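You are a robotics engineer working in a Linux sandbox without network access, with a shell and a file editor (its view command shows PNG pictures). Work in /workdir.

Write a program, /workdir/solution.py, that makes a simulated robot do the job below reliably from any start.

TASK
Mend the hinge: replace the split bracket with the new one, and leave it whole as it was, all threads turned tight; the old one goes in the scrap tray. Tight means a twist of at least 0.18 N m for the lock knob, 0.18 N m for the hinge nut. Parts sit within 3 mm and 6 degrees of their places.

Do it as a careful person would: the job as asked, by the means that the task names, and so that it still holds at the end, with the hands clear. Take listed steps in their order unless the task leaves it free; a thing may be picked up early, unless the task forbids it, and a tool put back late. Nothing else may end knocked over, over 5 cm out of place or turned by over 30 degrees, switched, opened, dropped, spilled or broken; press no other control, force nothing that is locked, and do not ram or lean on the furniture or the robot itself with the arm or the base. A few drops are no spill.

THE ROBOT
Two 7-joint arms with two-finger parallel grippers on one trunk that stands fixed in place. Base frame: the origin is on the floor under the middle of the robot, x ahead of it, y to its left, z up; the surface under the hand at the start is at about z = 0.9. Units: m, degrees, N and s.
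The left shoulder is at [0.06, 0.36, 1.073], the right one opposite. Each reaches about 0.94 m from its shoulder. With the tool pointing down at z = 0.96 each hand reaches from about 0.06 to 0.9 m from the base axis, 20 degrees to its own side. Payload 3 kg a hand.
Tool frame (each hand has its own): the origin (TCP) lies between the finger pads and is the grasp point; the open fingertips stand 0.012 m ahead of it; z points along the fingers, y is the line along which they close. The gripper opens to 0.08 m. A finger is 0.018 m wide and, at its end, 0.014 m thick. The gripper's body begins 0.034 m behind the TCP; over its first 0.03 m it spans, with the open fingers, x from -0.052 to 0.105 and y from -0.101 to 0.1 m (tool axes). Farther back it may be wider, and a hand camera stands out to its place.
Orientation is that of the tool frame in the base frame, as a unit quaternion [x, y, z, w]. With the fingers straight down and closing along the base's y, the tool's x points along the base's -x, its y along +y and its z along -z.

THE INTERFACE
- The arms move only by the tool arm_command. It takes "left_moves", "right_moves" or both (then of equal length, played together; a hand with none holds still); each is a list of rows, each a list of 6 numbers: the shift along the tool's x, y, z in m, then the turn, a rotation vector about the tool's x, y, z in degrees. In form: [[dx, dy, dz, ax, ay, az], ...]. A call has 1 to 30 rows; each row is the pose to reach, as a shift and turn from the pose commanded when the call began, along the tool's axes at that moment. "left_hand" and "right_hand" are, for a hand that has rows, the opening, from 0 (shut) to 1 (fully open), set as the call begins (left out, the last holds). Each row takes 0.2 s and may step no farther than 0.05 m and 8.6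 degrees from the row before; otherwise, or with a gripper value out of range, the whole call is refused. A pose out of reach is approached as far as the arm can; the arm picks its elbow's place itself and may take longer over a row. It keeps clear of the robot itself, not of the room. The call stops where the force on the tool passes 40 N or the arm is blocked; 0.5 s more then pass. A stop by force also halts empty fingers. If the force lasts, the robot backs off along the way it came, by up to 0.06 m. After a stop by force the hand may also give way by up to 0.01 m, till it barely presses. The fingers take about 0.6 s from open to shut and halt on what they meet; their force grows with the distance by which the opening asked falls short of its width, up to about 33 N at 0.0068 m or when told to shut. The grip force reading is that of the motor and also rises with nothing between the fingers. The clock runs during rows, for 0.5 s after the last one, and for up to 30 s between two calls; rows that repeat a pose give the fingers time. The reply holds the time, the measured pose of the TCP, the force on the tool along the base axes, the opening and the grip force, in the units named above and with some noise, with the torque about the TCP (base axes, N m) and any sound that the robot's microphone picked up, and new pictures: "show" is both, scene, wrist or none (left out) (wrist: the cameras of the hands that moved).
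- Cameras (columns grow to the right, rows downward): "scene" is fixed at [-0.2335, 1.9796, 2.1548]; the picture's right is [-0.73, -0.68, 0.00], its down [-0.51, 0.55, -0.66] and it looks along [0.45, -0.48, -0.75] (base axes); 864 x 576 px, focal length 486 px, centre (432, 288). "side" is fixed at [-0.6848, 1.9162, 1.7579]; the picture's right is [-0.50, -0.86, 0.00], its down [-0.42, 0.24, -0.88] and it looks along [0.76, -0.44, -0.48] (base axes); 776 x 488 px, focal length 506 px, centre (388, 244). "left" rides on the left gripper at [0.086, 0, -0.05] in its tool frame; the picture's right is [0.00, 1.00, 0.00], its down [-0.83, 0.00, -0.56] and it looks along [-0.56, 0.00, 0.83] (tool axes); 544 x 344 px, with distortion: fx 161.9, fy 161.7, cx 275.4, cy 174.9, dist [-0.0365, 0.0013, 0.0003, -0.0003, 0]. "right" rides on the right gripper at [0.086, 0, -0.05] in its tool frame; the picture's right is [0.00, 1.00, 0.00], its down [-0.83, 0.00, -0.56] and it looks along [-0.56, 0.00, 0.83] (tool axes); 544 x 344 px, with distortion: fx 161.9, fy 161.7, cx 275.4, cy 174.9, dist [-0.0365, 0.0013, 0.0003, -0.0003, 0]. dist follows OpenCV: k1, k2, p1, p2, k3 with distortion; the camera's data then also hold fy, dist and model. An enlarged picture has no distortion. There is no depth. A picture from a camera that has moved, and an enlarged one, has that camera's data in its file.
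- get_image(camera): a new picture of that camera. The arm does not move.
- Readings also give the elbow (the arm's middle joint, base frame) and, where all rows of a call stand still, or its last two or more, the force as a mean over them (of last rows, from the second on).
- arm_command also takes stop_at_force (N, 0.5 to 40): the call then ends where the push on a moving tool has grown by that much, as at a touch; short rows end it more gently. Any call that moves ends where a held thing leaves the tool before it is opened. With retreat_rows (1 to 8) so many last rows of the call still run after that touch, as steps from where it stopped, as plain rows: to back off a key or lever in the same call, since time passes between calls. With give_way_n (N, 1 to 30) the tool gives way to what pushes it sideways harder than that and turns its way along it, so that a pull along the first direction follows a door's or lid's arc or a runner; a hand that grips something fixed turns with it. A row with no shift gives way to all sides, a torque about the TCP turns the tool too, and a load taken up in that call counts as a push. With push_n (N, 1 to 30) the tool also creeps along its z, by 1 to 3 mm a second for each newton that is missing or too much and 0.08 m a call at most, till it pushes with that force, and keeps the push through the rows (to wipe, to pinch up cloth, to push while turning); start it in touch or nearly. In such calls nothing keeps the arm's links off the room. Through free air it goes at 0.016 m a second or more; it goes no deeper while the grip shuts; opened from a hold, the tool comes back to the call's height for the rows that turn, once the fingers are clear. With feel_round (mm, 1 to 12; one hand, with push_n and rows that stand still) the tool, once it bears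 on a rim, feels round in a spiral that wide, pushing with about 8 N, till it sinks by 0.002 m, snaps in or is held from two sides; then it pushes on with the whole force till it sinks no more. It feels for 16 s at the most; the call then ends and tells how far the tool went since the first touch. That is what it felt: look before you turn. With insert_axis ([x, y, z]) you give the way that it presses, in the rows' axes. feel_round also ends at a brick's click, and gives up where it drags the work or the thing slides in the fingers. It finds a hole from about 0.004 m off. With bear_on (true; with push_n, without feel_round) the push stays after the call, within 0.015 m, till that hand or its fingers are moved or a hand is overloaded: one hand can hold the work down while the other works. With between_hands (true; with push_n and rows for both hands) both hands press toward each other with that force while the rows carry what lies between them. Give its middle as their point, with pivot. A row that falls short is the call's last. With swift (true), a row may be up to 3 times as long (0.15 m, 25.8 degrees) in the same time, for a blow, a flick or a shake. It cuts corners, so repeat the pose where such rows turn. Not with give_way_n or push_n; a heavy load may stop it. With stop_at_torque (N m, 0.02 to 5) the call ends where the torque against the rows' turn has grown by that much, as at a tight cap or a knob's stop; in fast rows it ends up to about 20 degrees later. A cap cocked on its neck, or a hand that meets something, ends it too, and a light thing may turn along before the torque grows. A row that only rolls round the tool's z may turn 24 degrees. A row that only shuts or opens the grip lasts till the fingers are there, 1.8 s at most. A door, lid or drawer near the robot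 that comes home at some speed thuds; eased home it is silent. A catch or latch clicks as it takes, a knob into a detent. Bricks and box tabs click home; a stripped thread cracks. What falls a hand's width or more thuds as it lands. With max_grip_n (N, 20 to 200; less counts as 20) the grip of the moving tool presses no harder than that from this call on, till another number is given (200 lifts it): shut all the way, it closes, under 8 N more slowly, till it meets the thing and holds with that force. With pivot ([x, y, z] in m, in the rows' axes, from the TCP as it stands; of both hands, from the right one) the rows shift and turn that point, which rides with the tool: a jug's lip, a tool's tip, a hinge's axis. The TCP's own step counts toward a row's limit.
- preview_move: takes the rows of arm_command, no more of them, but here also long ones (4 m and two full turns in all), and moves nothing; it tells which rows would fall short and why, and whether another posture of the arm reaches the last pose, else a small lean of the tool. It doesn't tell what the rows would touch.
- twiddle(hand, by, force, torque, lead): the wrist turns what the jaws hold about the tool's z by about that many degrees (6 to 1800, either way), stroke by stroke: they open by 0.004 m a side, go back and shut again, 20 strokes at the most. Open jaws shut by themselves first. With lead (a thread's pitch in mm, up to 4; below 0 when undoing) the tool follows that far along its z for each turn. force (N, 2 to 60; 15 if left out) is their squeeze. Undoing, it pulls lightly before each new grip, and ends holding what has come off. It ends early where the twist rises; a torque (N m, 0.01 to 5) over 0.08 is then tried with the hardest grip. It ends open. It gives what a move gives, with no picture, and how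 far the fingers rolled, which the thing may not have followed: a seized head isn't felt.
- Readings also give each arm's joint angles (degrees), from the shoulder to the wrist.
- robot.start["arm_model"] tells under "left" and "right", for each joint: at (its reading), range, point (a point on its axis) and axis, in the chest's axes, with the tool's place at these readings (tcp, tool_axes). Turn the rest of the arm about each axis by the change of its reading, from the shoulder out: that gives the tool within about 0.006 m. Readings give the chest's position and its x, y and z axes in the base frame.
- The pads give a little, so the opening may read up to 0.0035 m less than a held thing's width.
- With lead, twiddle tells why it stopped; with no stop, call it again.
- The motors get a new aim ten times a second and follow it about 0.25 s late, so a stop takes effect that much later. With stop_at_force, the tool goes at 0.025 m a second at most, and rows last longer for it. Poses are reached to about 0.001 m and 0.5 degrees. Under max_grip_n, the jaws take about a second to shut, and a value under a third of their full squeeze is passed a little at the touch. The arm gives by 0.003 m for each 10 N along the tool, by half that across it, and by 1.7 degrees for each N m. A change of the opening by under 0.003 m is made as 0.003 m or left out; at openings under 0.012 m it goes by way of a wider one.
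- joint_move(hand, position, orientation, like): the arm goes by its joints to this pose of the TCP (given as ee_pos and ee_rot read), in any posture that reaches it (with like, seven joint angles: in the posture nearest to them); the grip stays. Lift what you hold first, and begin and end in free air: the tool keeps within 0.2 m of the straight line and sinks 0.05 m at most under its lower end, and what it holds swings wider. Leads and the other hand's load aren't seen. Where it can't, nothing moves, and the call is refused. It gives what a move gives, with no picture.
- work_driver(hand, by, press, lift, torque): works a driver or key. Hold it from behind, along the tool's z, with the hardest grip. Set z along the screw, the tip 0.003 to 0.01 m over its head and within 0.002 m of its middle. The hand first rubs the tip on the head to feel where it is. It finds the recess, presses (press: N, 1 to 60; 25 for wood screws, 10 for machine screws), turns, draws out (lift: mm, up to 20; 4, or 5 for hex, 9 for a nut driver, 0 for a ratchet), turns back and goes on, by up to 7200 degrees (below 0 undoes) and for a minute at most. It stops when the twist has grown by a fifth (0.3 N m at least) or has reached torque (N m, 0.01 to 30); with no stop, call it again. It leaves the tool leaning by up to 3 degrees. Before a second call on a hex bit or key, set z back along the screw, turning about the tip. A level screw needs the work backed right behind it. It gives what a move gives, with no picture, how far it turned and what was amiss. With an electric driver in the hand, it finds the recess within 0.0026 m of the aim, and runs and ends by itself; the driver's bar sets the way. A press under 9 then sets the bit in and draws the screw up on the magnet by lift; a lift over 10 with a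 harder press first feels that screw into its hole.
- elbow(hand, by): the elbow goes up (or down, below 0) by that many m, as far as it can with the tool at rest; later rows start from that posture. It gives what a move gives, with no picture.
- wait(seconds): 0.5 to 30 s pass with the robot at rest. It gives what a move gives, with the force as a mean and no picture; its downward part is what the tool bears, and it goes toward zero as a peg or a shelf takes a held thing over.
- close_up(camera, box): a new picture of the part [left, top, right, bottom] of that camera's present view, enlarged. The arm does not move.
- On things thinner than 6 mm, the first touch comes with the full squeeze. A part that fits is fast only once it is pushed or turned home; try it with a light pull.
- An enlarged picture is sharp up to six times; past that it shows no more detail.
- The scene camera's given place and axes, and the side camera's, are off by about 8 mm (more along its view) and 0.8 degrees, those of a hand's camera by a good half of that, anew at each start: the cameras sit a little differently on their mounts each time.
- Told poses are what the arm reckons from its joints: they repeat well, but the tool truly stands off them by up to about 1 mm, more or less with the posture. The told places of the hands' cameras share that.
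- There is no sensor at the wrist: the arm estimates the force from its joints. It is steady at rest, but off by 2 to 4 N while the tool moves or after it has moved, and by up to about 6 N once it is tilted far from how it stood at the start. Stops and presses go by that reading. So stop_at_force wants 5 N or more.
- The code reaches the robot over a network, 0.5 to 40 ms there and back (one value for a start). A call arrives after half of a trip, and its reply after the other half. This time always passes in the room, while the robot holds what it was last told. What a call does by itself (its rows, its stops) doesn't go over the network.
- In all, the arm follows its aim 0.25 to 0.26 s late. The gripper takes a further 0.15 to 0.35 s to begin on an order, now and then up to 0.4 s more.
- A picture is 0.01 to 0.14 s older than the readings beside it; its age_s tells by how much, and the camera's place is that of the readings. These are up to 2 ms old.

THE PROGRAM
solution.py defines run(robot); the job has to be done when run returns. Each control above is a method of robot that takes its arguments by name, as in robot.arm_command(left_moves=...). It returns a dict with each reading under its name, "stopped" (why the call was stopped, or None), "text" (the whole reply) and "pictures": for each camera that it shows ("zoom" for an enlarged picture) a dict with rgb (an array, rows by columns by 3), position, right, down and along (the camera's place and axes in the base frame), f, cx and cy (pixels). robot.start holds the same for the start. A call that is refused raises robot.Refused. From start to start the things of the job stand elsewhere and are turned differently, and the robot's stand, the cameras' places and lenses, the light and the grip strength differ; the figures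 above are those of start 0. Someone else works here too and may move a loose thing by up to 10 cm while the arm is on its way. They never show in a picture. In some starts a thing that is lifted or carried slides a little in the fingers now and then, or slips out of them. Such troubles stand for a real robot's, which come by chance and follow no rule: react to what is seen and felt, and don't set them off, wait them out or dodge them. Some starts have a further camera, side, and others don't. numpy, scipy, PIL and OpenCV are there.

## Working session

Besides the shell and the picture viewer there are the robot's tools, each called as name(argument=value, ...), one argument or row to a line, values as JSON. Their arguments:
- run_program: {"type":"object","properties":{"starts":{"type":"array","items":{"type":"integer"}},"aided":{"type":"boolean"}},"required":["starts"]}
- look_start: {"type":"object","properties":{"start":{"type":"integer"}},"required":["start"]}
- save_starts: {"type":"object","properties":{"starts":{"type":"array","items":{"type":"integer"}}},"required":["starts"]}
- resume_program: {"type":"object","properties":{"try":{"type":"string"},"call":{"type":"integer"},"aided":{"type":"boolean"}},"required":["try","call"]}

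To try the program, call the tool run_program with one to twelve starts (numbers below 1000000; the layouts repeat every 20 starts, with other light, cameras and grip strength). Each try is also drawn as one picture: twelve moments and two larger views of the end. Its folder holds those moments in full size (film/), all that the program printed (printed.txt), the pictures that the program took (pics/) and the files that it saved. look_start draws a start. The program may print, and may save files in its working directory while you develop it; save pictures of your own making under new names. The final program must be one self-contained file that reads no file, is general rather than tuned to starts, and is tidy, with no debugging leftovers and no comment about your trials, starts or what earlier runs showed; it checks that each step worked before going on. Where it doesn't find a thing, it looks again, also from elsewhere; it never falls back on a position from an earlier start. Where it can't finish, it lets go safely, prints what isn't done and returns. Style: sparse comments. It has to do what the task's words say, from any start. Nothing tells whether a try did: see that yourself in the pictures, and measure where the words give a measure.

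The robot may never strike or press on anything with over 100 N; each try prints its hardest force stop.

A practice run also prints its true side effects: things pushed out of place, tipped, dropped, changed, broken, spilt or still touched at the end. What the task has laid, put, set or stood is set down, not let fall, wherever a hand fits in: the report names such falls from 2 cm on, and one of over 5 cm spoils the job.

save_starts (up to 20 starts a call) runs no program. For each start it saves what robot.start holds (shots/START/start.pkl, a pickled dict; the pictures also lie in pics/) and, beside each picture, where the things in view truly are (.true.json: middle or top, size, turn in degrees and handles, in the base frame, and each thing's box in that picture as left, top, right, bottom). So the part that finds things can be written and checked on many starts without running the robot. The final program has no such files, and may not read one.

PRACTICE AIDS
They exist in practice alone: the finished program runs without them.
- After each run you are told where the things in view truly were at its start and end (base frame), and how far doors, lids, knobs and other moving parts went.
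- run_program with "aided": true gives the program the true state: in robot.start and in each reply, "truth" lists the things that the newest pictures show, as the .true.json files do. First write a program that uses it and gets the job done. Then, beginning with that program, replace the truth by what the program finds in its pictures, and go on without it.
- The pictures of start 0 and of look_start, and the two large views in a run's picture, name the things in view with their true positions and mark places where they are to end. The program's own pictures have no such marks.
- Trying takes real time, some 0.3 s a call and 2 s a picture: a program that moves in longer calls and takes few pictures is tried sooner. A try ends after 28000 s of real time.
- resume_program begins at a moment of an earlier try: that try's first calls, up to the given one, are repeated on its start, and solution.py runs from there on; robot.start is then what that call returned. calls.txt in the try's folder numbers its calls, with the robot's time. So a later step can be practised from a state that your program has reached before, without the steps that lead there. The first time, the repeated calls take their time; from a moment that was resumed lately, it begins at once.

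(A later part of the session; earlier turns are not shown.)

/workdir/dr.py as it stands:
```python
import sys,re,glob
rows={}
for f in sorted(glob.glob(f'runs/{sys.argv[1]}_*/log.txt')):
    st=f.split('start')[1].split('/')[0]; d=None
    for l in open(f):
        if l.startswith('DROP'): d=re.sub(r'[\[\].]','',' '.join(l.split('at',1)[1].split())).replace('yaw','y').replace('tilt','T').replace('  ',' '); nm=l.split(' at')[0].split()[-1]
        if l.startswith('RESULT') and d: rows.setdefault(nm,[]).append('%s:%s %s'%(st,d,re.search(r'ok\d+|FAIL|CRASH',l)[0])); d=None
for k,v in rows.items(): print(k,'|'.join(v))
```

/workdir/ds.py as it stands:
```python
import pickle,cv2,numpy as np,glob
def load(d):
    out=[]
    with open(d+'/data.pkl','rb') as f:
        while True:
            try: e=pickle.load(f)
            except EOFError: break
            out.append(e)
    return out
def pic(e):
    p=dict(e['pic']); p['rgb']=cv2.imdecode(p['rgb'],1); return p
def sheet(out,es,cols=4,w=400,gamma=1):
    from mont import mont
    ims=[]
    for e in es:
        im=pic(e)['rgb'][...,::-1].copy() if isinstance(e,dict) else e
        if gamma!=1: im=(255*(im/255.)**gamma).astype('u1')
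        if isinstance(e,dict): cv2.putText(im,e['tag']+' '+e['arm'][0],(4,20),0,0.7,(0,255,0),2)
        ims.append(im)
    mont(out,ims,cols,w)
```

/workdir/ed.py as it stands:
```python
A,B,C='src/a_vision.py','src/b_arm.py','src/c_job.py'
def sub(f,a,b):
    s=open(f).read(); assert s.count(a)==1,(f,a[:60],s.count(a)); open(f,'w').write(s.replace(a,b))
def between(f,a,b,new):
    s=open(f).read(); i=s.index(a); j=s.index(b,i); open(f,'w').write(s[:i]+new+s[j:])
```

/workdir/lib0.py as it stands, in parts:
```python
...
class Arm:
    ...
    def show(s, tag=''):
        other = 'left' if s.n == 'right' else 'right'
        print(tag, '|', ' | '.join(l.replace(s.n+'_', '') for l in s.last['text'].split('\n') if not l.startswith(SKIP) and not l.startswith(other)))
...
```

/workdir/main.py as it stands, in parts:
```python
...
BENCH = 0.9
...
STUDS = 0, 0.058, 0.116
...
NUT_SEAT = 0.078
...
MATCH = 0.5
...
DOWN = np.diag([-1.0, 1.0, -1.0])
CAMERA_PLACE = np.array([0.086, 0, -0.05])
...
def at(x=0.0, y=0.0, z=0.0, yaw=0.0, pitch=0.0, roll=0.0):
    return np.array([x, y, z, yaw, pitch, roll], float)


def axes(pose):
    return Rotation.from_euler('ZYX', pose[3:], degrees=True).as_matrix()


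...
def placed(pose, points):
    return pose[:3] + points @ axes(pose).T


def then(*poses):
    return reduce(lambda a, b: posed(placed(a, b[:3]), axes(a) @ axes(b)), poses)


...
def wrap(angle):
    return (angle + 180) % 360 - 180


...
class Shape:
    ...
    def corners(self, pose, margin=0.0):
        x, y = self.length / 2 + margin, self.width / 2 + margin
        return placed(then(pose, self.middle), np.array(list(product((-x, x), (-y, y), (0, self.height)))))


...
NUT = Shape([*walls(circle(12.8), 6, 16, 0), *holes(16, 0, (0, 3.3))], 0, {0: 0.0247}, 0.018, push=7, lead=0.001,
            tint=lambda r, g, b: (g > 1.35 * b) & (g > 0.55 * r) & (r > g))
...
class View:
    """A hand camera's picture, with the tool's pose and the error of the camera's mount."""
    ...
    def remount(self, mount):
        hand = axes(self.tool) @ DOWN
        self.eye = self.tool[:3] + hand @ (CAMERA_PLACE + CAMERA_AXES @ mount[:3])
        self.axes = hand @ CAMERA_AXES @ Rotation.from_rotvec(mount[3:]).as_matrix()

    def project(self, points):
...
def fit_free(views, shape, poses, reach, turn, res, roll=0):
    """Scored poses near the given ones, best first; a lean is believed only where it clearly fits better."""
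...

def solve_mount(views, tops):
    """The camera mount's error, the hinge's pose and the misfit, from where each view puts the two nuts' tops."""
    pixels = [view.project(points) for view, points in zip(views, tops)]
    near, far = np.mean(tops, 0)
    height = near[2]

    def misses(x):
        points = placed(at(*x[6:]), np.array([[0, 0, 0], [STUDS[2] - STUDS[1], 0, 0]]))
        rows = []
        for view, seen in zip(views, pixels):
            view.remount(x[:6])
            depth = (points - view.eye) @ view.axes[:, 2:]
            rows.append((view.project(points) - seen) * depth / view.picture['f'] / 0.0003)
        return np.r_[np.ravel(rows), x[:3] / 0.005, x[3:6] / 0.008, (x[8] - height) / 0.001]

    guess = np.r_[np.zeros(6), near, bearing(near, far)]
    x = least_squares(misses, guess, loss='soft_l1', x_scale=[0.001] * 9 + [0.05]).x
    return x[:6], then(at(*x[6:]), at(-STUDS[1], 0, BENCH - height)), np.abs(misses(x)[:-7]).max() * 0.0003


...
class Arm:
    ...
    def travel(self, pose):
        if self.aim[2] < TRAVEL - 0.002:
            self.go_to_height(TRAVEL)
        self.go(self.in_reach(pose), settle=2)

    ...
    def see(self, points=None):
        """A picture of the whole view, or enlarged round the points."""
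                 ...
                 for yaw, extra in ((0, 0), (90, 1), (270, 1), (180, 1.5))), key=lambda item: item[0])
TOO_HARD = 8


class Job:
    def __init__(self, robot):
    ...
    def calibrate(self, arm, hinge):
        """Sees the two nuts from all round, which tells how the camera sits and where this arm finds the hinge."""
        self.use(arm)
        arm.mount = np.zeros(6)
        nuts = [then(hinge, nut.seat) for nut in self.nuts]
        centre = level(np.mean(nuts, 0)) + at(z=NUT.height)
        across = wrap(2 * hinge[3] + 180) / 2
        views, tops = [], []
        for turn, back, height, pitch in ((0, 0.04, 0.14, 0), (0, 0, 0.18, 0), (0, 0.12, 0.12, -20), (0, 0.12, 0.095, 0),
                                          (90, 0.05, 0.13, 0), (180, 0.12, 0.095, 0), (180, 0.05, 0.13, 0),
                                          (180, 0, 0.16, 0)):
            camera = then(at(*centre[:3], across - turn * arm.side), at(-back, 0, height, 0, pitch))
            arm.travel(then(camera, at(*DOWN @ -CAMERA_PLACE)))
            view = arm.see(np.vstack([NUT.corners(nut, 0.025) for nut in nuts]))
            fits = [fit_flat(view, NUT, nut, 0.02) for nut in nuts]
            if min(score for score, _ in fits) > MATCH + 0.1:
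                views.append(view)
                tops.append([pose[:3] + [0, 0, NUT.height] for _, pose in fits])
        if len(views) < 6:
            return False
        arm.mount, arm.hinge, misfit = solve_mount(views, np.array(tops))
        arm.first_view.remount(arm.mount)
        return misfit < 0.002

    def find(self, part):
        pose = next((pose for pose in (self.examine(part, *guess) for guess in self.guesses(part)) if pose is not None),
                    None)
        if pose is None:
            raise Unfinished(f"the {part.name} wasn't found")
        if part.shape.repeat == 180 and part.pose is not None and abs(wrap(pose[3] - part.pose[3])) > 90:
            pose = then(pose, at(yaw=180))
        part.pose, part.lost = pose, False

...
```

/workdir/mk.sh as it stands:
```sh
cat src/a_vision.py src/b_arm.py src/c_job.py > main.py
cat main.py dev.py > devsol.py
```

```bash
cd /workdir && cat mock.py; python3 dr.py 010
```

```text
"""A crude stand-in for the robot, to catch logic errors."""
import sys,glob,json,pickle,time,importlib
import numpy as np, cv2
from scipy.spatial.transform import Rotation
import main as m
from main import at,then,inverse,axes,placed,posed,DOWN,apart,wrap,level,circle,slab,hull,star
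class Refused(Exception): pass
GEO=dict(nut=[(circle(12.8),6,16,(215,160,50),[(0,3.3)])],knob=[(star(19.2,2.3),10.2,22.4,(230,200,30),[])],
 cheek=[(hull(circle(23),circle(15,116)),0,8,(210,50,50),[(0,4.2),(58,3.2),(116,3.2)])],spacer=[(slab(-43,43,13,5),0,22,(30,60,140),[(-29,3.5),(29,3.5)])],
 handle=[(m.HEAD_LINE,3,17,(90,90,95),[(0,4.5)]),(slab(-170,-40,11,3),0,20,(200,200,200),[])],ring=[(circle(21.8),0,8,(230,230,220),[(0,4.5)])],
 old=[(m.BRACKET_LINE,0,28,(25,25,30),[(0,4.5),(58,3.5),(116,3.5)])],new=[(m.BRACKET_LINE,0,28,(30,30,35),[(0,4.5),(58,3.7),(116,3.7)])],
 tray=[(slab(-123.5,123.5,48.5,8),29.9,30,(130,140,150),[])])
SH=dict(nutA=m.NUT,nutB=m.NUT,knob=m.KNOB,cheek=m.CHEEK,spacer=m.SPACER,handle=m.HANDLE,ring=m.RING,old=m.SPLIT_BRACKET,new=m.BRACKET,tray=m.TRAY)
SEAT=dict(nutA=at(.058,0,.078),nutB=at(.116,0,.078),knob=at(z=.078),cheek=at(z=.07),spacer=at(.087,0,.048),handle=at(z=.053),ring=at(z=.048),old=at(z=.02),new=at(z=.02))
class Robot:
    Refused=Refused
    def __init__(s,st,trouble=0):
        s.rng=np.random.default_rng(st); s.trouble=trouble; T={}
        for f in glob.glob(f'shots/{st%20}/pics/*.true.json'):
            for t in json.load(open(f))['things']: T[t['name']]=t
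        d=pickle.load(open(f'shots/{st%20}/start.pkl','rb')); s.lens={k:v for k,v in d['pictures']['left'].items() if k!='rgb'}
        sp=T['spacer block']['centre']; s.H=at(sp[0],sp[1]-.087,.9,90)
        s.P={k:then(s.H,v) for k,v in SEAT.items()}
        b=T['bracket']; s.P['new']=then(at(*b['centre'][:2],.9,b['yaw']+180),at(-.077)); s.P['tray']=s.H+at(-.065,-.35)
        s.depth=dict(nutA=.006,nutB=.006,knob=.006)
        s.A={a:dict(p=np.array(d[a+'_ee_pos']),R=DOWN.copy(),w=.08,held=None,M=0,mount=np.r_[s.rng.normal(0,.003,3),s.rng.normal(0,.005,3)]) for a in ('left','right')}
        for a in s.A.values(): a['cp']=a['p'].copy()
        s.t=0; s.n=0; s.pics=0; s.ev=[]; s.start=s.reply(); s.start['pictures']={a:s.render(a,dict(s.lens),(544,344)) for a in s.A}
    def reply(s,stopped=None,text=''):
        o=dict(stopped=stopped,text=text,time_s=s.t)
        for n,a in s.A.items():
            o[n+'_ee_pos']=a['p']+s.rng.normal(0,1e-4,3); o[n+'_ee_rot']=Rotation.from_matrix(a['R']).as_quat(); o[n+'_grip_width']=a['w']; o[n+'_moment']=[0,0,a['M']+s.rng.normal(0,.05)]; o[n+'_force']=[0,0,0]
        return o
    def tool(s,a): return posed(a['p'],a['R']@DOWN)
    def render(s,n,lens,size):
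        a=s.A[n]; lens['rgb']=np.zeros((8,8,3)); v=m.View(lens,s.tool(a),a['mount']); im=np.full((size[1],size[0],3),(70,60,50),'u1'); L=[]
        for k,p in s.P.items():
            for g in GEO[k.rstrip('AB')]: L.append((0 if k=='tray' else p[2]+g[2]/1000,k,p,g))
        for _,k,p,(line,z0,z1,col,hs) in sorted(L,key=lambda x:x[0]):
            if ((then(p,SH[k].middle)[:3]-v.eye)@v.axes[:,2])<.05: continue
            line=np.array(line,float); line=np.vstack([np.linspace(x,y,max(2,int(np.linalg.norm(x-y)/8))) for x,y in zip(line,np.roll(line,-1,0))])
            pr=lambda l,z:np.clip(v.project(placed(p,np.c_[l,np.full(len(l),z)]/1000))*16,-3e4,3e4).astype('i4')
            lo,hi=pr(line,z0),pr(line,z1)
            for i in range(len(lo)): cv2.fillPoly(im,[np.array([lo[i-1],lo[i],hi[i],hi[i-1]])],[c*(.55 if z0!=21 else .9) for c in col],cv2.LINE_AA,4)
            cv2.fillPoly(im,[hi],col,cv2.LINE_AA,4)
            for x,r in hs: cv2.fillPoly(im,[pr(circle(r,x),z1)],(100,90,80) if k in('old','new') else (10,10,10),cv2.LINE_AA,4)
            if k=='new':
                for x in (136.8,160): cv2.polylines(im,[pr(np.array([[x,-14],[x,14]]),28)],False,(90,90,90),1,cv2.LINE_AA,4)
        lens['rgb']=np.clip(im+s.rng.normal(0,2,im.shape),0,255).astype('u1'); s.pics+=1; s.last=lens['rgb']; return lens
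    def get_image(s,camera): return dict(s.reply(),pictures={camera:s.render(camera,dict(s.lens),(544,344))})
    def close_up(s,camera,box):
        l,t,r,b=box; assert 0<=l<r<=544 and 0<=t<b<=344,box
        z=min(544/(r-l),346/(b-t)); L=s.lens; cx,cy=(l+r)/2,(t+b)/2
        return dict(s.reply(),pictures=dict(zoom=s.render(camera,dict(f=L['f']*z,cx=272+(L['cx']-cx)*z,cy=173+(L['cy']-cy)*z),(544,346))))
    def floor(s,k,p):
        q=then(inverse(s.H),p)
        if k in SEAT:
            e=then(inverse(SEAT[k]),q)
            if np.linalg.norm(e[:2])<.002 and (SH[k].repeat<180 or abs(wrap(e[3]*360/SH[k].repeat))<3): return .9+SEAT[k][2]+(.006 if k in s.depth else 0)
            if np.linalg.norm(e[:2])<.012: return .986
        e=then(inverse(s.P['tray']),p,SH[k].middle)
        return .904 if abs(e[0])<.12 and abs(e[1])<.045 else .9
    def drop(s,a):
        k=a['held'][0]; a['held']=None
        if s.depth.get(k,0)>0: return
        z=s.floor(k,s.P[k])
        if z==.986: s.P[k][0]-=.05; z=.9
        if s.P[k][2]-z>.004: s.ev.append('fall %s %.3f'%(k,s.P[k][2]-z))
        s.P[k]=level(s.P[k],z)
    def arm_command(s,**kw):
        n='left' if 'left_moves' in kw else 'right'; a=s.A[n]; rows=np.array(kw[n+'_moves']); s.n+=1
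        if not 1<=len(rows)<=30: raise Refused('rows %d'%len(rows))
        d=np.diff(np.vstack([np.zeros(6),rows]),axis=0); sw=3 if kw.get('swift') else 1
        for r in d:
            if np.linalg.norm(r[:3])>.05*sw or np.linalg.norm(r[3:])>(24.001 if np.abs(r[3:5]).max()<1e-9 and np.linalg.norm(r[:3])<.0005 else 8.6*sw): s.ev.append('REFUSED %s'%r); raise Refused('step')
        if n+'_hand' in kw:
            w=kw[n+'_hand']*.08
            if w>0:
                if a['held']: s.drop(a)
                a['w']=w; a['M']=0
            elif not a['held']:
                a['w']=0
                for k,p in sorted(s.P.items(),key=lambda x:-x[1][2]):
                    e=then(inverse(p),s.tool(a))
                    if k!='tray' and abs(e[0]-SH[k].middle[0])<SH[k].length/2 and abs(e[1])<.006 and abs(e[2]-SH[k].rise)<.005:
                        a['held']=k,inverse(e); g=SH[k].grips; a['w']=g[min(g,key=lambda x:abs(x-e[0]))]; break
        p0,R0=a['cp'].copy(),a['R'].copy(); prev=np.zeros(6); s.t+=.5
        for i,r in enumerate(rows):
            sub=max(1,int(np.linalg.norm((r-prev)[:3])/.002)); s.t+=max(.2,np.linalg.norm((r-prev)[:3])/.025*('stop_at_force' in kw))
            for u in range(1,sub+1):
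                q=prev+(r-prev)*u/sub; a['cp']=p0+R0@q[:3]; a['p']=a['cp'].copy(); a['R']=R0@Rotation.from_rotvec(q[3:],degrees=True).as_matrix(); turn=(r-prev)[5]/sub
                sh=np.array([.06,.36 if n=='left' else -.36])
                if np.linalg.norm(a['p'][:2]-sh)>.09+np.sqrt(.715**2-(a['p'][2]-.863)**2): s.ev.append('REACH'); a['cp']=a['p']=p0; return s.reply(None,'out of reach')
                if not a['held']: continue
                k,h=a['held']; p=then(s.tool(a),h); z=s.floor(k,p)
                if k in s.depth and (s.depth[k]>0 or (turn>0 and abs(p[2]-z)<.002 and .98<z<.985)):
                    s.depth[k]+=turn/360*SH[k].lead; a['M']=0
                    if s.depth[k]>=.006:
                        s.depth[k]=.006; a['M']=.5
                        if 'stop_at_torque' in kw and turn>0: return s.reply('the torque grew by the amount asked')
                    s.P[k]=at(*then(s.H,SEAT[k])[:2],.984-max(s.depth[k],0),p[3]); a['p'][2]+=s.P[k][2]-p[2]; continue
                if p[2]<z and s.P[k][2]>z-.003:
                    a['p'][2]+=z-p[2]; deep=z-p[2]; p[2]=z
                    if deep*3300>kw.get('stop_at_force',40):
                        s.P[k]=p; a['cp']=a['p'].copy(); return s.reply("the force on the tool changed by as much as was asked; the commanded pose now lies on the row's line" if 'stop_at_force' in kw else 'passed its limit')
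                moved=np.linalg.norm((p-s.P[k])[:3]); s.P[k]=p
                if s.rng.random()<s.trouble*moved*.5:
                    s.ev.append('SLIP '+k); s.drop(a); a['w']=0; return s.reply('the held thing left the tool')
                if s.rng.random()<s.trouble*moved: a['held']=k,h+at(*s.rng.normal(0,.002,1),0,-s.rng.uniform(0,.002)); s.ev.append('slide '+k)
            prev=r
        if not a['held'] and s.rng.random()<s.trouble*.1:
            for k,p in s.P.items():
                if p[2]==.9 and k!='tray' and apart(then(p,SH[k].middle),a['p'])<.05 and a['p'][2]>.94:
                    for _ in range(20):
                        q=p+at(*s.rng.uniform(-.07,.07,2),0,s.rng.uniform(-20,20))
                        O=m.boxes_at(s.H,m.STAND)+[m.part_box(SH[j],x,max) for j,x in s.P.items() if j!=k]
                        if m.room([m.part_box(SH[k],q,min)],O)>.015: s.P[k]=q; s.ev.append('MOVE '+k); break
        return s.reply()
if __name__=='__main__':
    for st in map(int,sys.argv[2:]):
        r=Robot(st,float(sys.argv[1])); t0=time.time(); J=m.Job(r); out=[]
        take=J.take; persist=J.persist
        rake=J.rake; J.rake=lambda p:(r.ev.append('RAKE '+p.name),rake(p))
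        def tk(part,grip):
            along,turn=grip[0],grip[3]
            out.append('%s:%s%s'%(part.name.split()[0][:3],J.arm.name[0].upper(),'' if along==list(part.shape.grips)[0] else along)+("'" if turn==180 else '')); return take(part,grip)
        J.take=tk
        init=m.Mishap.__init__
        m.Mishap.__init__=lambda e,*a: (r.ev.append('! '+str(a[0])),Exception.__init__(e,*a))[1]
        m.print=lambda t: t.startswith('The hinge') or r.ev.insert(0,t[8:])
        J.run()
        bad=[k for k in SEAT if k!='old' and (apart(r.P[k],then(r.H,SEAT[k]))>.003 or abs(r.P[k][2]-.9-SEAT[k][2])>.001)]
        print(st,'t %.0f calls %d pics %d cpu %.0f'%(r.t,r.n,r.pics,time.time()-t0),'BAD %s'%bad if bad else 'ok',' '.join(out)[:200],str([e[:34] for e in r.ev])[:300],flush=True)
nut 10:126 65 110 -> 152 51 7 y -670 T 180 FAIL|10: 57 12 109 -> unseen ok1|11:117 69 110 -> 117 69 8 y 190 T 0 ok1|11: 57 27 110 -> 63 68 8 y 290 T 0 ok1|12:116 32 110 -> 117 32 23 y 190 T 0 FAIL|12: 58 46 110 -> 55 48 11 y 320 T 40 FAIL|14:117 5 110 -> 601 341 -887 y 70 T 91 FAIL|14: 59 11 110 -> 58 10 86 y 200 T 2 ok1|15:116 61 110 -> 116 62 8 y 210 T 0 ok2|15: 58 16 110 -> 58 16 86 y 210 T 0 ok1|16:115 14 111 -> 126 142 9 y 1630 T 180 FAIL|16: 58 43 109 -> 64 46 12 y 550 T 66 FAIL|17:116 10 110 -> 116 10 86 y 190 T 2 ok1|17: 58 51 110 -> 57 50 8 y 210 T 0 ok3
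knob 10: 6 85 95 -> unseen ok1|11: 1 59 95 -> 5 77 14 y 1500 T 41 FAIL|12: 1 14 95 -> 1 16 91 y 1260 T 0 ok1|14: 1 50 95 -> -16 68 19 y 1360 T 90 FAIL|15:-0 88 95 -> -1 76 16 y 1670 T 48 FAIL|16:47 25 95 -> -108 180 11 y -1250 T 180 ok2|17: 1 67 95 -> 1 68 11 y 1280 T 0 ok1
cheek 10:-7 56 96 -> unseen ok3|11: 0 47 95 -> 54 53 11 y -860 T 23 ok13|12:-33 41 95 -> 30 95 5 y -830 T 180 ok6|14: 0 57 96 -> 40 76 10 y -710 T 19 ok3|15: 0 66 95 -> 55 58 11 y -960 T 21 FAIL|16:-15 17 95 -> 45 40 17 y -970 T 26 ok6|17: 1 17 95 -> 58 93 4 y -830 T 180 ok3
block 10:129 -5 94 -> unseen FAIL|11:97 13 95 -> 123 108 11 y -860 T 0 ok7|12:87 0 92 -> 87 -0 60 y -900 T 0 ok1|14:86 0 86 -> 88 -0 59 y -900 T 0 ok1|15:88 1 85 -> 87 -0 59 y -900 T 0 ok1|16:124 -47 94 -> 120 -81 13 y -890 T 90 FAIL|17:102 20 96 -> 100 79 11 y -740 T 180 FAIL
arm 10:-4 10 95 -> unseen FAIL|11:-10 25 95 -> -83 99 10 y -1100 T 180 ok2|12: 0 49 95 -> -68 67 15 y -1000 T 21 ok2|14: 0 0 97 -> -72 -0 63 y -900 T 0 FAIL|15:-2 11 95 -> -72 -20 50 y -1190 T 33 FAIL|16: 0 23 95 -> -69 77 11 y -860 T 180 FAIL|17:-16 39 95 -> -88 77 18 y -1040 T 90 FAIL
ring 10:-12 13 94 -> unseen FAIL|11:-28 27 96 -> -25 26 34 y -510 T 59 FAIL|12: 1 0 85 -> -0 1 52 y -900 T 0 ok1|15:-15 13 95 -> -49 57 11 y 380 T 161 ok3|16:-0 -0 85 -> 1 0 52 y -880 T 0 ok1|17:-7 8 95 -> -44 35 18 y 70 T 180 FAIL
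bracket 10:-0 -0 95 -> unseen ok2|11:-30 4 95 -> 52 98 18 y -1030 T 168 ok2|12:-1 -0 95 -> 77 -0 34 y -900 T 0 ok1|14: 6 0 73 -> 78 -0 34 y -900 T 0 ok1|15: 0 -0 93 -> unseen ok1|16:-0 -1 58 -> 77 0 35 y -900 T 0 ok1|17: 0 0 62 -> 77 -1 34 y -900 T 0 ok1
```

```bash
cd /workdir && grep -v picture runs/010_start13/log.txt | cut -c1-170 | head -30; cat > t.py <<'E'
import ds,numpy as np
from main import *
np.set_printoptions(precision=4,suppress=True,linewidth=200)
es=ds.load('runs/010_start13')
print(len(es),[(e['n'],e['arm'][0]) for e in es[:30]])
print([ (t['name'],t['centre']) for t in es[0]['truth'] if 'nut' in t['name']])
ds.sheet('v/a.png',es[:8],4,320)
E
python3 t.py; ls runs/010_start13 runs/010_start13/pics | head -20
```

```text
STEP find the hinge / find_hinge cpu 0
  #1 3s l 9r [136.1, 258.7, 72.2, 0.0, 0.0, -13.1]  -> [0.3593 0.5197 1.2002 | 13.1 -0.1 0.1] w80.0 F [0.0, -0.0, 3.0] M0.09 
  #2 5s r 11r [-126.8, 333.1, 93.4, 0.0, 0.0, 0.9]  -> [0.6867 0.0489 1.0841 | -0.8 0.1 -0.0] w80.0 F [-0.0, 0.0, 0.0] M0.07 
  #4 7s r 4r [0.6, -25.2, -40.0, 0.0, 0.0, 0.0]  -> [0.6854 0.0230 1.1241 | -0.8 0.1 -0.0] w80.0 F [-0.0, 0.0, 0.0] M0.06 
  #6 8s r 5r [52.1, 35.6, 27.6, 0.0, -20.0, 0.0]  -> [0.6341 0.0597 1.0964 | -1.2 -20.0 0.1] w80.0 F [1.0, 1.0, 1.0] M-0.03 
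  #8 10s r 5r [30.8, -0.0, 49.9, -0.0, 20.0, -0.0]  -> [0.6220 0.0598 1.0390 | -1.0 -0.1 -0.1] w80.0 F [1.0, 1.0, 0.0] M0.06 
  #10 11s r 1r [0.0, 0.0, -21.0, 0.0, 0.0, 0.0]  -> [0.6225 0.0595 1.0595 | -1.0 -0.1 -0.1] w80.0 F [-0.0, 1.0, -1.0] M0.13 
  #11 13s r 7r [-34.0, 36.0, -14.0, -0.0, -0.0, -90.0] {'swift': 1} -> [0.6570 0.0955 1.0741 | 89.2 0.0 0.0] w80.0 F [0.0, 0.0, -0.0] M0.12 
  #13 15s r 8r [36.0, -34.0, 35.0, -0.0, -0.0, -90.0] {'swift': 1} -> [0.6896 0.0587 1.0389 | 179.0 0.1 0.1] w80.0 F [1.0, 0.0, 1.0] M0.21 
  #15 16s r 1r [0.0, 0.0, -21.0, 0.0, 0.0, 0.0]  -> [0.6902 0.0581 1.0599 | 179.0 0.1 0.1] w80.0 F [0.0, -0.0, 0.0] M0.20 
  #16 18s r 4r [-70.0, -0.0, -14.0, 0.0, 0.0, 0.0]  -> [0.6201 0.0600 1.0738 | 179.0 0.1 0.1] w80.0 F [0.0, 0.0, 1.0] M0.23 
  #18 19s r 4r [-50.0, -0.0, -30.0, 0.0, 0.0, 0.0]  -> [0.5702 0.0610 1.1041 | 179.0 0.1 0.1] w80.0 F [0.0, 1.0, 1.0] M0.02 
CAL right False [0. 0. 0. 0. 0. 0.] None
  #20 22s r 9r [106.7, 12.0, 18.0, 0.0, 0.0, 161.2] {'swift': 1} -> [0.6770 0.0468 1.0849 | 17.7 0.1 0.0] w80.0 F [-0.0, -0.0, 0.0] M0.14 
  #21 23s r 3r [-10.8, -5.1, 2.0, 0.0, 0.0, 17.9] {'swift': 1} -> [0.6879 0.0459 1.0834 | -0.1 0.1 -0.0] w80.0 F [0.0, 1.0, 1.0] M-0.06 
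  #23 24s r 4r [1.3, -24.9, -40.0, 0.0, 0.0, 0.0]  -> [0.6869 0.0205 1.1238 | -0.1 0.1 -0.0] w80.0 F [-1.0, 0.0, 2.0] M0.04 
  #25 26s r 5r [61.1, 28.5, 27.6, 0.0, -20.0, 0.0]  -> [0.6262 0.0489 1.0965 | 0.2 -20.0 -0.0] w80.0 F [0.0, -0.0, 1.0] M0.02 
  #27 28s r 5r [30.8, 0.0, 49.9, 0.0, 20.0, 0.0]  -> [0.6138 0.0498 1.0391 | 0.2 -0.1 -0.2] w80.0 F [-0.0, 0.0, 0.0] M0.19 
  #29 28s r 1r [0.0, 0.0, -21.0, 0.0, 0.0, 0.0]  -> [0.6142 0.0493 1.0596 | 0.2 -0.1 -0.2] w80.0 F [-0.0, 1.0, 1.0] M-0.01 
  #30 30s r 7r [-34.0, 36.0, -14.0, 0.0, 0.0, -90.0] {'swift': 1} -> [0.6481 0.0854 1.0737 | 90.0 0.0 0.2] w80.0 F [0.0, 0.0, -0.0] M0.04 
  #32 33s r 8r [36.0, -34.0, 35.0, -0.0, -0.0, -90.0] {'swift': 1} -> [0.6822 0.0491 1.0385 | 180.0 -0.1 0.2] w80.0 F [-0.0, 0.0, 1.0] M0.11 
  #34 34s r 1r [0.0, 0.0, -21.0, 0.0, 0.0, 0.0]  -> [0.6819 0.0492 1.0600 | 180.0 -0.1 0.1] w80.0 F [0.0, 0.0, 1.0] M0.09 
  #35 35s r 4r [-70.0, -0.0, -14.0, 0.0, 0.0, 0.0]  -> [0.6118 0.0494 1.0741 | 180.0 -0.1 0.1] w80.0 F [-0.0, 1.0, 1.0] M0.04 
  #37 36s r 4r [-50.0, -0.0, -30.0, 0.0, 0.0, -0.0]  -> [0.5627 0.0494 1.1037 | 180.0 -0.1 0.2] w80.0 F [-1.0, 0.0, 1.0] M0.04 
CAL right False [0. 0. 0. 0. 0. 0.] None
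  #39 39s r 10r [-12.1, 49.3, -36.0, 0.0, 0.0, 143.7] {'swift': 1} -> [0.5500 -0.0006 1.1403 | 36.5 -0.3 0.0] w80.0 F [0.0, 0.0, 0.0] M0.10 
  #41 41s r 6r [-138.1, -53.3, 56.0, 0.0, 0.0, 37.3] {'swift': 1} -> [0.6930 0.0385 1.0841 | -1.0 0.0 0.0] w80.0 F [-0.0, 1.0, 0.0] M-0.01 
  #43 43s r 4r [1.1, -25.0, -40.0, 0.0, 0.0, 0.0]  -> [0.6913 0.0135 1.1238 | -1.0 0.0 0.0] w80.0 F [1.0, 1.0, 0.0] M0.22 
  #45 44s r 5r [59.4, 29.9, 27.6, -0.0, -20.0, 0.0]  -> [0.6328 0.0450 1.0958 | -0.8 -19.8 -0.1] w80.0 F [-0.0, 0.0, -1.0] M-0.21 
  #47 46s r 5r [30.8, 0.0, 49.9, 0.0, 20.0, -0.0]  -> [0.6199 0.0448 1.0390 | -0.8 -0.1 0.1] w80.0 F [-0.0, 0.0, -0.0] M0.13 
101 [(3, 'r'), (5, 'r'), (7, 'r'), (9, 'r'), (12, 'r'), (14, 'r'), (17, 'r'), (19, 'r'), (22, 'r'), (24, 'r'), (26, 'r'), (28, 'r'), (31, 'r'), (33, 'r'), (36, 'r'), (38, 'r'), (40, 'r'), (42, 'r'), (44, 'r'), (46, 'r'), (48, 'r'), (51, 'r'), (53, 'r'), (56, 'r'), (58, 'r'), (60, 'r'), (62, 'r'), (64, 'r'), (66, 'r'), (68, 'r')]
[('hinge nut', [0.655, 0.018, 0.986]), ('hinge nut', [0.655, 0.076, 0.986])]
runs/010_start13:
calls.txt
data.pkl
film
film.png
log.txt
pics
printed.txt
solution.py

runs/010_start13/pics:
000_left.json
000_left.png
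000_right.json
000_right.png
000_scene.json
000_scene.png
000_side.json
000_side.png
004_zoom.json
```

View /workdir/v/a.png

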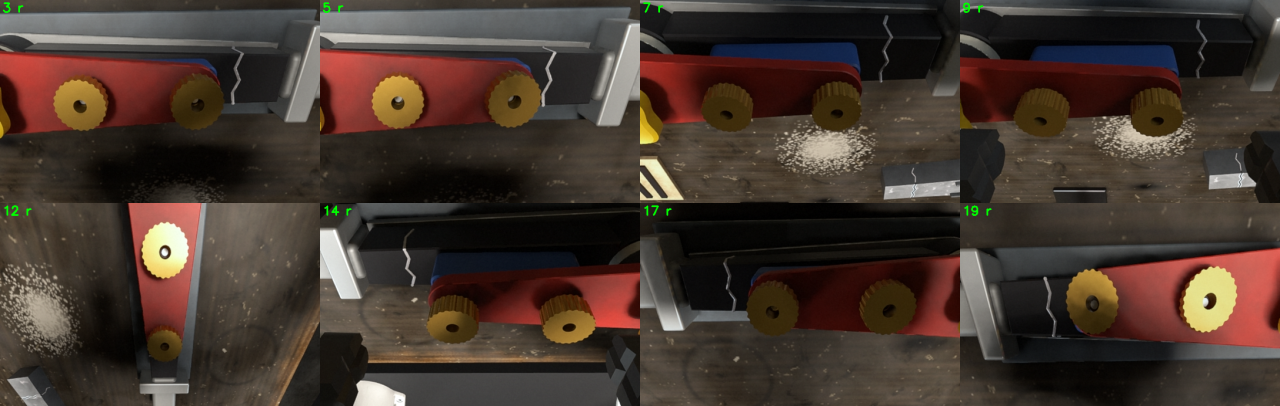

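```bash
cd /workdir && cat > e1.py <<'E'
from ed import *
between(A,'def solve_mount','\0' if 0 else '    return x[:6], then(at(*x[6:])','''def solve_mount(sightings, hinge):
    """The camera mount's error, the hinge's pose and the misfit, from views and the pixels of the two nuts' tops."""
    height = NUT_SEAT + NUT.height

    def misses(x):
        points = placed(at(*x[6:]), np.array([[0, 0, 0], [STUDS[2] - STUDS[1], 0, 0]]))
        rows = []
        for view, seen in sightings:
            view.remount(x[:6])
            depth = (points - view.eye) @ view.axes[:, 2:]
            rows.append((view.project(points) - seen) * depth / view.picture['f'] / 0.0003)
        return np.r_[np.ravel(rows), x[:3] / 0.005, x[3:6] / 0.008, (x[8] - BENCH - height) / 0.001]

    guess = np.r_[np.zeros(6), then(hinge, at(STUDS[1], 0, height))[:4]]
    x = least_squares(misses, guess, loss='soft_l1', x_scale=[0.001] * 9 + [0.05]).x
''')
sub(A,'at(-STUDS[1], 0, BENCH - height))','at(-STUDS[1], 0, -height))')
sub(A,'def solve_mount','''def sight_nuts(view, hinge, reach):
    """The view with the pixels of the two nuts' tops, in a list; empty where they don't show."""
    fits = [fit_free([view], NUT, [then(hinge, at(x, 0, NUT_SEAT + z)) for z in np.linspace(-reach, reach, 7) * 0.6],
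                     reach, 0, 0.0006)[0] for x in STUDS[1:]]
    tops = np.array([then(pose, at(z=NUT.height))[:3] for _, pose in fits])
    return [(view, view.project(tops))] * int(min(score for score, _ in fits) > MATCH + 0.1)


def solve_mount''')
between(C,'''        arm.mount = np.zeros(6)
        nuts =''','    def find(self, part)','''        arm.mount, arm.hinge = np.zeros(6), hinge
        across = wrap(2 * hinge[3] + 180) / 2
        views, sightings = [], []
        for turn, back, height, pitch in CALIBRATION:
            centre = then(arm.hinge, at(np.mean(STUDS[1:]), 0, NUT_SEAT + NUT.height))
            camera = then(at(*centre[:3], across - turn * arm.side), at(-back, 0, height, 0, pitch))
            arm.travel(then(camera, at(*DOWN @ -CAMERA_PLACE)))
            reach = 0.028 if len(sightings) < 2 else 0.02
            views.append(arm.see(np.vstack([NUT.corners(then(arm.hinge, nut.seat), reach) for nut in self.nuts])))
            sightings += sight_nuts(views[-1], arm.hinge, reach)
            if sightings:
                arm.mount, arm.hinge, _ = solve_mount(sightings, arm.hinge)
        for view in views:
            view.remount(arm.mount)
        sightings = [sighting for view in views for sighting in sight_nuts(view, arm.hinge, 0.004)]
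        if len(sightings) < 6:
            return False
        arm.mount, arm.hinge, misfit = solve_mount(sightings, arm.hinge)
        arm.first_view.remount(arm.mount)
        return misfit < 0.002

''')
sub(C,'TOO_HARD = 8\n','''TOO_HARD = 8
CALIBRATION = ((0, 0, 0.18, 0), (0, 0.04, 0.14, 0), (0, 0.12, 0.12, -20), (0, 0.12, 0.095, 0),
               (90, 0.05, 0.13, 0), (180, 0.12, 0.095, 0), (180, 0.05, 0.13, 0), (180, 0, 0.16, 0))
''')
E
python3 e1.py && sh mk.sh && cat > t.py <<'E'
import ds,glob,sys,time,re,numpy as np
from main import *
from multiprocessing import Pool
np.set_printoptions(precision=1,suppress=True,linewidth=200)
def one(d):
    es=ds.load(d); out=[]
    for arm in ('right','left'):
        E=[e for e in es if e['arm']==arm and e['step']=='find the hinge' and 'dist' not in e['pic']][:8]
        if len(E)<8: continue
        tr=sorted(t['centre'] for e in E[:1] for t in e['truth'] if t['name']=='hinge nut')
        if len(tr)<2: continue
        tr=sorted(tr,key=lambda c:c[1])
        rng=np.random.default_rng(1)
        H=at(tr[0][0],tr[0][1]-.058,.9,90); hinge=H+at(*rng.uniform(-.012,.012,2),0,rng.uniform(-2,2)); mount=np.zeros(6)
        t0=time.process_time(); views=[];S=[];c=''
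        for e in [E[1],E[0],*E[2:]]:
            reach=.028 if len(S)<2 else .02
            views.append(View(ds.pic(e),e['tool'],mount)); n=len(S); S+=sight_nuts(views[-1],hinge,reach); c+=str(len(S)-n)
            if S: mount,hinge,_=solve_mount(S,hinge)
        for v in views: v.remount(mount)
        S=[s for v in views for s in sight_nuts(v,hinge,.004)]
        mount,hinge,mis=solve_mount(S,hinge)
        later=[e for e in es if e['arm']==arm and e['hinge'] is not None and e['step']!='find the hinge']
        out.append('%s %s %s %d mis %.2f mount %s err %s yaw %.1f dold %s cpu %.0f'%(d[5:],arm[0],c,len(S),mis*1e3,mount*1e3,(then(hinge,at(.087))-then(H,at(.087)))[:3]*1e3,hinge[3],(mount-later[0]['mount'])[:3]*1e3 if later else '',time.process_time()-t0))
    return out
with Pool(4) as p:
    for o in p.imap(one,sorted(glob.glob('runs/009_*')+glob.glob('runs/010_*'))): print(*o,sep='\n')
E
nproc; python3 t.py
```

```text
2
009_start0 r 11111111 8 mis 0.16 mount [-0.8  2.2  5.7  0.8  4.8  1.5] err [-0.1  0.3  0.4] yaw 90.0 dold [-0.1 -0.1  0. ] cpu 4
009_start0 l 11111111 8 mis 0.34 mount [-3.3 -3.7  2.6  5.5 -4.3 15.2] err [0.2 0.5 0.4] yaw 90.2 dold [ 0.   0.2 -0. ] cpu 4
009_start1 r 11111111 8 mis 0.27 mount [ 1.2 -0.6  0.7 -1.2 -2.6  0.9] err [ 0.7 -0.1 -0.3] yaw 90.0 dold [ 0. -0.  0.] cpu 4
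009_start1 l 11111111 8 mis 0.22 mount [-0.8 -0.7  3.5  6.3 -0.1  1. ] err [ 0.1 -0.5 -1. ] yaw 89.9 dold [0.  0.2 0.1] cpu 4
009_start2 r 11111111 8 mis 0.45 mount [-1.3 -1.7  8.7 -4.5  2.4 -2. ] err [ 0.2 -0.2  0.4] yaw 90.0 dold [ 0.2  0.3 -0.3] cpu 4
009_start2 l 11111111 8 mis 0.35 mount [-2.1 -2.4  2.8  9.8  1.4 -3.5] err [ 0.   0.3 -0.2] yaw 90.1 dold [0.  0.4 0. ] cpu 4
009_start3 r 11111111 8 mis 0.25 mount [  6.9  -2.1  -1.1  -0.2 -14.6   1.5] err [ 0.4 -0.2  0. ] yaw 89.9 dold [ 0.1  0.  -0.1] cpu 4
009_start3 l 11111111 8 mis 0.23 mount [ 1.6 -0.2  2.9  3.4  6.6 -2.6] err [ 0.1 -0.  -0.2] yaw 90.0 dold [0. 0. 0.] cpu 4
009_start4 r 11111111 8 mis 0.32 mount [ 2.  -1.5 -6.7 -3.2  5.7  5.5] err [ 0.  -0.2 -0.2] yaw 90.0 dold [-0.1  0.  -0.3] cpu 4
009_start4 l 11111111 8 mis 0.40 mount [ 0.1  0.5  7.1  4.4  4.  -2. ] err [0.2 0.3 0.4] yaw 90.0 dold [ 0.2  0.5 -0. ] cpu 4
009_start5 r 11111111 8 mis 0.19 mount [ 1.1  2.3  2.1 -7.  -0.3 -4.1] err [-0.2  0.   0.1] yaw 90.0 dold [ 0.  -0.1  0.1] cpu 4
009_start5 l 11111111 8 mis 0.35 mount [ 3.3  0.3 -0.3 -2.3 -3.4  4.7] err [-1.2 -0.3 -0.7] yaw 89.8 dold [-0.  -0.1  0. ] cpu 4
009_start6 r 11111111 8 mis 0.31 mount [-4.8 -0.4  8.1  1.  -0.6  1.6] err [ 0.3 -0.3 -0.1] yaw 90.0 dold [-0.  -0.1 -0.2] cpu 4
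009_start6 l 11111111 8 mis 0.30 mount [ 1.9 -2.2  1.5  4.6 -2.3  0.1] err [-0.1 -0.3 -0.1] yaw 90.0 dold [0.  0.3 0. ] cpu 4
009_start7 r 11111111 8 mis 0.55 mount [-1.5  0.6 -6.9  1.1  1.2 -3.3] err [ 0.2 -0.4  0.3] yaw 90.0 dold [-0.1 -0.1  0. ] cpu 4
009_start7 l 11111111 8 mis 0.26 mount [ 0.9 -5.9  1.9 -0.5  0.8  1.1] err [-0.3 -0.5  0.4] yaw 90.0 dold [ 0.1  0.2 -0.1] cpu 4
009_start8 r 11111111 8 mis 0.15 mount [-3.   4.  -3.8  4.4  3.1  3.9] err [ 0.2 -0.2 -0.4] yaw 89.9 dold [-0.1 -0.3  0. ] cpu 4
009_start8 l 11111111 8 mis 0.34 mount [-2.9  2.8  0.9  2.5 -6.9  1.5] err [-0.  -0.1 -0. ] yaw 89.8 dold [ 0.  -0.   0.1] cpu 4
009_start9 r 11111111 8 mis 0.23 mount [ 1.7  5.2 -0.2  2.6  5.6 -3.2] err [0.  0.2 0.1] yaw 90.0 dold [-0.  -0.1  0.1] cpu 4
009_start9 l 11111111 8 mis 0.37 mount [-4.7  0.9  0.5  7.6 -1.9 -3.1] err [ 0.  -0.1 -0.6] yaw 89.9 dold [0. 0. 0.] cpu 4
010_start10 r 11111111 8 mis 0.16 mount [ 0.7  2.  -6.3  2.9 -0.3  7.4] err [ 0.  -0.1  0.5] yaw 90.0 dold [-0.  -0.1 -0.1] cpu 4
010_start10 l 11111111 8 mis 0.51 mount [-4.5  2.8  5.2  7.7 -5.7  0.7] err [-0.5 -0.4  0.4] yaw 90.2 dold [0.1 0.3 0.3] cpu 4
010_start11 r 11111111 8 mis 0.18 mount [ 0.7  0.1 -7.2 -0.4  1.3  3.1] err [ 0.  -0.4 -0.2] yaw 90.0 dold [-0.  -0.1 -0.1] cpu 4
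010_start11 l 11111111 8 mis 0.20 mount [-2.6  5.5 -1.   2.  -0.7  8.3] err [-0.6  0.1 -0.3] yaw 89.8 dold [-0.1 -0.2  0.1] cpu 4
010_start12 r 11111111 8 mis 0.22 mount [ 2.4 -4.   0.6  5.1  0.3 -1.1] err [-0.1 -0.2  0.3] yaw 89.9 dold [ 0.   0.2 -0. ] cpu 4
010_start12 l 11111111 8 mis 0.24 mount [-4.3 -4.2  4.4  7.2  2.3  4.6] err [-0.2 -0.6 -0.3] yaw 90.0 dold [ 0.2  0.3 -0.4] cpu 4
010_start13 r 11111111 8 mis 0.28 mount [-0.9  1.4 11.6 -1.7 -7.5 -5.6] err [ 0.2 -0.   0.1] yaw 89.9 dold  cpu 4
010_start14 r 11111111 8 mis 0.22 mount [-2.8 -0.2 -1.6  6.7 -2.5 -6.3] err [-0.4 -0.6  0.1] yaw 90.0 dold [ 0.1  0.1 -0.1] cpu 4
010_start14 l 11111111 8 mis 0.37 mount [-1.7 -2.6 -5.3  3.8 -4.2  0.5] err [-0.1 -0.4 -0.4] yaw 90.1 dold [ 0.  -0.  -0.1] cpu 4
010_start15 r 11111111 8 mis 0.48 mount [-0.2  2.5  1.6 -5.3 -0.9  3. ] err [ 0.4 -0.9  0.3] yaw 90.0 dold [ 0.  -0.1  0.1] cpu 4
010_start15 l 11111111 8 mis 0.38 mount [-0.7 -3.9 -5.8  4.1 -4.7 11.2] err [-0.2 -0.4  0.4] yaw 89.8 dold [ 0.   0.1 -0.2] cpu 4
010_start16 r 11111111 8 mis 0.21 mount [ -1.   -1.6   4.1  -1.8   6.3 -11.5] err [ 0.3 -0.5 -0.9] yaw 90.0 dold [0.  0.  0.1] cpu 4
010_start16 l 11111111 8 mis 0.23 mount [ 1.5 -1.6  0.1 -0.6 -3.8 -7.7] err [-0.1 -0.7  0.4] yaw 89.9 dold [-0.   0.2 -0. ] cpu 4
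010_start17 r 11111111 8 mis 0.19 mount [ 3.5  0.7  2.6 -7.8 10.1 -8.1] err [-0.8  0.5 -0.5] yaw 90.1 dold [ 0.  -0.1  0.1] cpu 4
010_start17 l 11111111 8 mis 0.31 mount [ 6.  -2.8 -4.1 -0.7  7.7 -1.6] err [-0.  -0.2 -0.1] yaw 89.9 dold [-0.   0.  -0.2] cpu 4
```

```bash
cd /workdir && for s in 11 16; do echo == $s; awk '/^DROP hinge cheek/,/^RESULT/' runs/010_start$s/log.txt | grep -E '^(DROP|EXAMINE|RAKE|TAKE|MISHAP|RESULT|FAIL|HOLD)' | sed -E 's/guess \[[^]]*\]//; s/was \[[^]]*\]//' | cut -c1-190 | head -24; done
```

```text
== 11
DROP hinge cheek at [ 0. 47. 95.] -> [54. 53. 11.] yaw -86.0 tilt 23
MISHAP slipped out of the fingers
EXAMINE hinge cheek 0.97 [0.4552 0.0107 0.9081 | 93.2 1.6 -19.4]  mid [0.4508 0.0646 0.9103]  TRUE [0.452, 0.064, 0.911] yaw -86.0 tilt 23
RAKE hinge cheek [0.4552 0.0107 0.9081 | 93.2 1.6 -19.4]
EXAMINE hinge cheek 0.27- [0.3962 0.0062 0.9252 | 78.8 15.5 -3.9]  mid [0.4063 0.0583 0.9146]  TRUE [0.451, 0.064, 0.911] yaw -86.0 tilt 23
EXAMINE hinge cheek 0.99 [0.4551 0.0107 0.9084 | 93.2 1.5 -21.1]  mid [0.4506 0.0646 0.9107]  TRUE [0.451, 0.064, 0.911] yaw -86.0 tilt 23
RAKE hinge cheek [0.4551 0.0107 0.9084 | 93.2 1.5 -21.1]
EXAMINE hinge cheek 0.23- [0.3943 0.0140 0.9249 | 77.6 15.4 -4.2]  mid [0.4054 0.0659 0.9144]  TRUE [0.451, 0.065, 0.911] yaw -86.0 tilt 22
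EXAMINE hinge cheek 0.99 [0.4548 0.0109 0.9077 | 93.2 1.7 -20.5]  mid [0.4503 0.0648 0.9099]  TRUE [0.451, 0.065, 0.911] yaw -86.0 tilt 22
RAKE hinge cheek [0.4548 0.0109 0.9077 | 93.2 1.7 -20.5]
EXAMINE hinge cheek 0.26- [0.4081 0.0122 0.8984 | 94.3 -16.0 -0.3]  mid [0.4043 0.0629 0.9171]  TRUE [0.45, 0.065, 0.911] yaw -86.0 tilt 22
EXAMINE hinge cheek 0.99 [0.4540 0.0105 0.9079 | 93.2 1.6 -20.3]  mid [0.4496 0.0644 0.9102]  TRUE [0.45, 0.065, 0.911] yaw -86.0 tilt 22
RAKE hinge cheek [0.4540 0.0105 0.9079 | 93.2 1.6 -20.3]
MISHAP no good grip on the hinge cheek
EXAMINE hinge cheek 0.28- [0.4084 -0.0017 0.8964 | 94.3 -16.0 -0.3]  mid [0.4046 0.049  0.9151]  TRUE [0.45, 0.064, 0.911] yaw -87.0 tilt 21
EXAMINE hinge cheek 0.99 [0.4532 0.0103 0.9080 | 93.0 1.3 -20.0]  mid [0.4491 0.0642 0.9105]  TRUE [0.45, 0.064, 0.911] yaw -87.0 tilt 21
RAKE hinge cheek [0.4532 0.0103 0.9080 | 93.0 1.3 -20.0]
EXAMINE hinge cheek 0.28- [0.4062 0.0111 0.8948 | 92.9 -16.0 0.0]  mid [0.4036 0.0619 0.9136]  TRUE [0.449, 0.064, 0.91] yaw -87.0 tilt 21
EXAMINE hinge cheek 0.98 [0.4512 0.0097 0.9077 | 92.2 1.7 -19.0]  mid [0.4478 0.0637 0.9099]  TRUE [0.449, 0.064, 0.91] yaw -87.0 tilt 21
RAKE hinge cheek [0.4512 0.0097 0.9077 | 92.2 1.7 -19.0]
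EXAMINE hinge cheek 0.28- [0.3901 0.0070 0.9244 | 75.5 15.4 -4.5]  mid [0.4031 0.0585 0.914 ]  TRUE [0.448, 0.063, 0.91] yaw -88.0 tilt 20
EXAMINE hinge cheek 0.97 [0.4496 0.0093 0.9073 | 91.2 1.5 -18.3]  mid [0.4472 0.0634 0.9097]  TRUE [0.448, 0.063, 0.91] yaw -88.0 tilt 20
RAKE hinge cheek [0.4496 0.0093 0.9073 | 91.2 1.5 -18.3]
EXAMINE hinge cheek 0.31- [0.3949 -0.0187 0.8894 | 81.5 -7.9 1.4]  mid [0.4029 0.0336 0.9008]  TRUE [0.445, 0.061, 0.904] yaw -92.0 tilt 0
== 16
DROP hinge cheek at [-15.  17.  95.] -> [45. 40. 17.] yaw -97.0 tilt 26
MISHAP slipped out of the fingers
EXAMINE hinge cheek 0.90 [0.4095 0.0494 0.9102 | 82.8 -5.1 -31.4]  mid [0.4142 0.1027 0.9184]  TRUE [0.415, 0.104, 0.917] yaw -97.0 tilt 26
RAKE hinge cheek [0.4095 0.0494 0.9102 | 82.8 -5.1 -31.4]
EXAMINE hinge cheek 0.25- [0.2954 0.0492 0.9072 | 97.2 7.8 2.0]  mid [0.2888 0.1028 0.9038]  TRUE [0.409, 0.104, 0.914] yaw -94.0 tilt 23
EXAMINE hinge cheek 0.98 [0.4075 0.0495 0.9087 | 86.2 -1.5 -22.1]  mid [0.4095 0.1033 0.9138]  TRUE [0.409, 0.104, 0.914] yaw -94.0 tilt 23
RAKE hinge cheek [0.4075 0.0495 0.9087 | 86.2 -1.5 -22.1]
EXAMINE hinge cheek 0.37- [0.3432 0.0143 0.8894 | 78.7 -7.9 1.0]  mid [0.3536 0.0662 0.9008]  TRUE [0.397, 0.105, 0.904] yaw -93.0 tilt 0
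EXAMINE hinge cheek 0.99 [0.3943 0.0505 0.8994 | 86.8 0.0 0.0]  mid [0.3973 0.1044 0.9034]  TRUE [0.397, 0.105, 0.904] yaw -93.0 tilt 0
RAKE hinge cheek [0.3943 0.0505 0.8991 | 86.8 0.0 0.0]
EXAMINE hinge cheek 1.00 [0.3283 0.0491 0.8990 | 64.8 -0.1 0.2]  mid [0.3513 0.0979 0.9031]  TRUE [0.351, 0.098, 0.904] yaw -115.0 tilt 0
RAKE hinge cheek [0.3283 0.0491 0.8991 | 64.8 0.0 0.0]
MISHAP no good grip on the hinge cheek
EXAMINE hinge cheek 0.93 [0.3079 0.0454 0.9002 | 68.0 0.1 -0.5]  mid [0.328  0.0955 0.9041]  TRUE [0.328, 0.096, 0.904] yaw -112.0 tilt 0
TAKE hinge cheek left [0.03, 180.0, 0.0] [0.3079 0.0454 0.9003 | 68.0 0.0 0.0]
HOLD hinge cheek True 0.91 [0.0302 -0.0002 -0.0131 | 179.8 0.0 0.0]  mid [0.3279 0.0958 0.9388]  TRUE [0.328, 0.096, 0.939] yaw -112.0 tilt 0
HOLD hinge cheek True 0.94 [0.0302 -0.0003 -0.0131 | 179.7 0.0 -0.0]  mid [ 0.3071 -0.0272  0.9383]  TRUE [0.308, -0.026, 0.938] yaw -90.0 tilt 0
RESULT take off the hinge cheek ok6 ['#573 slipped out of fingers', '#578 rake', '#594 rake', '#612 rake', '#622 rake', '#629 no good grip on hinge cheek']
```

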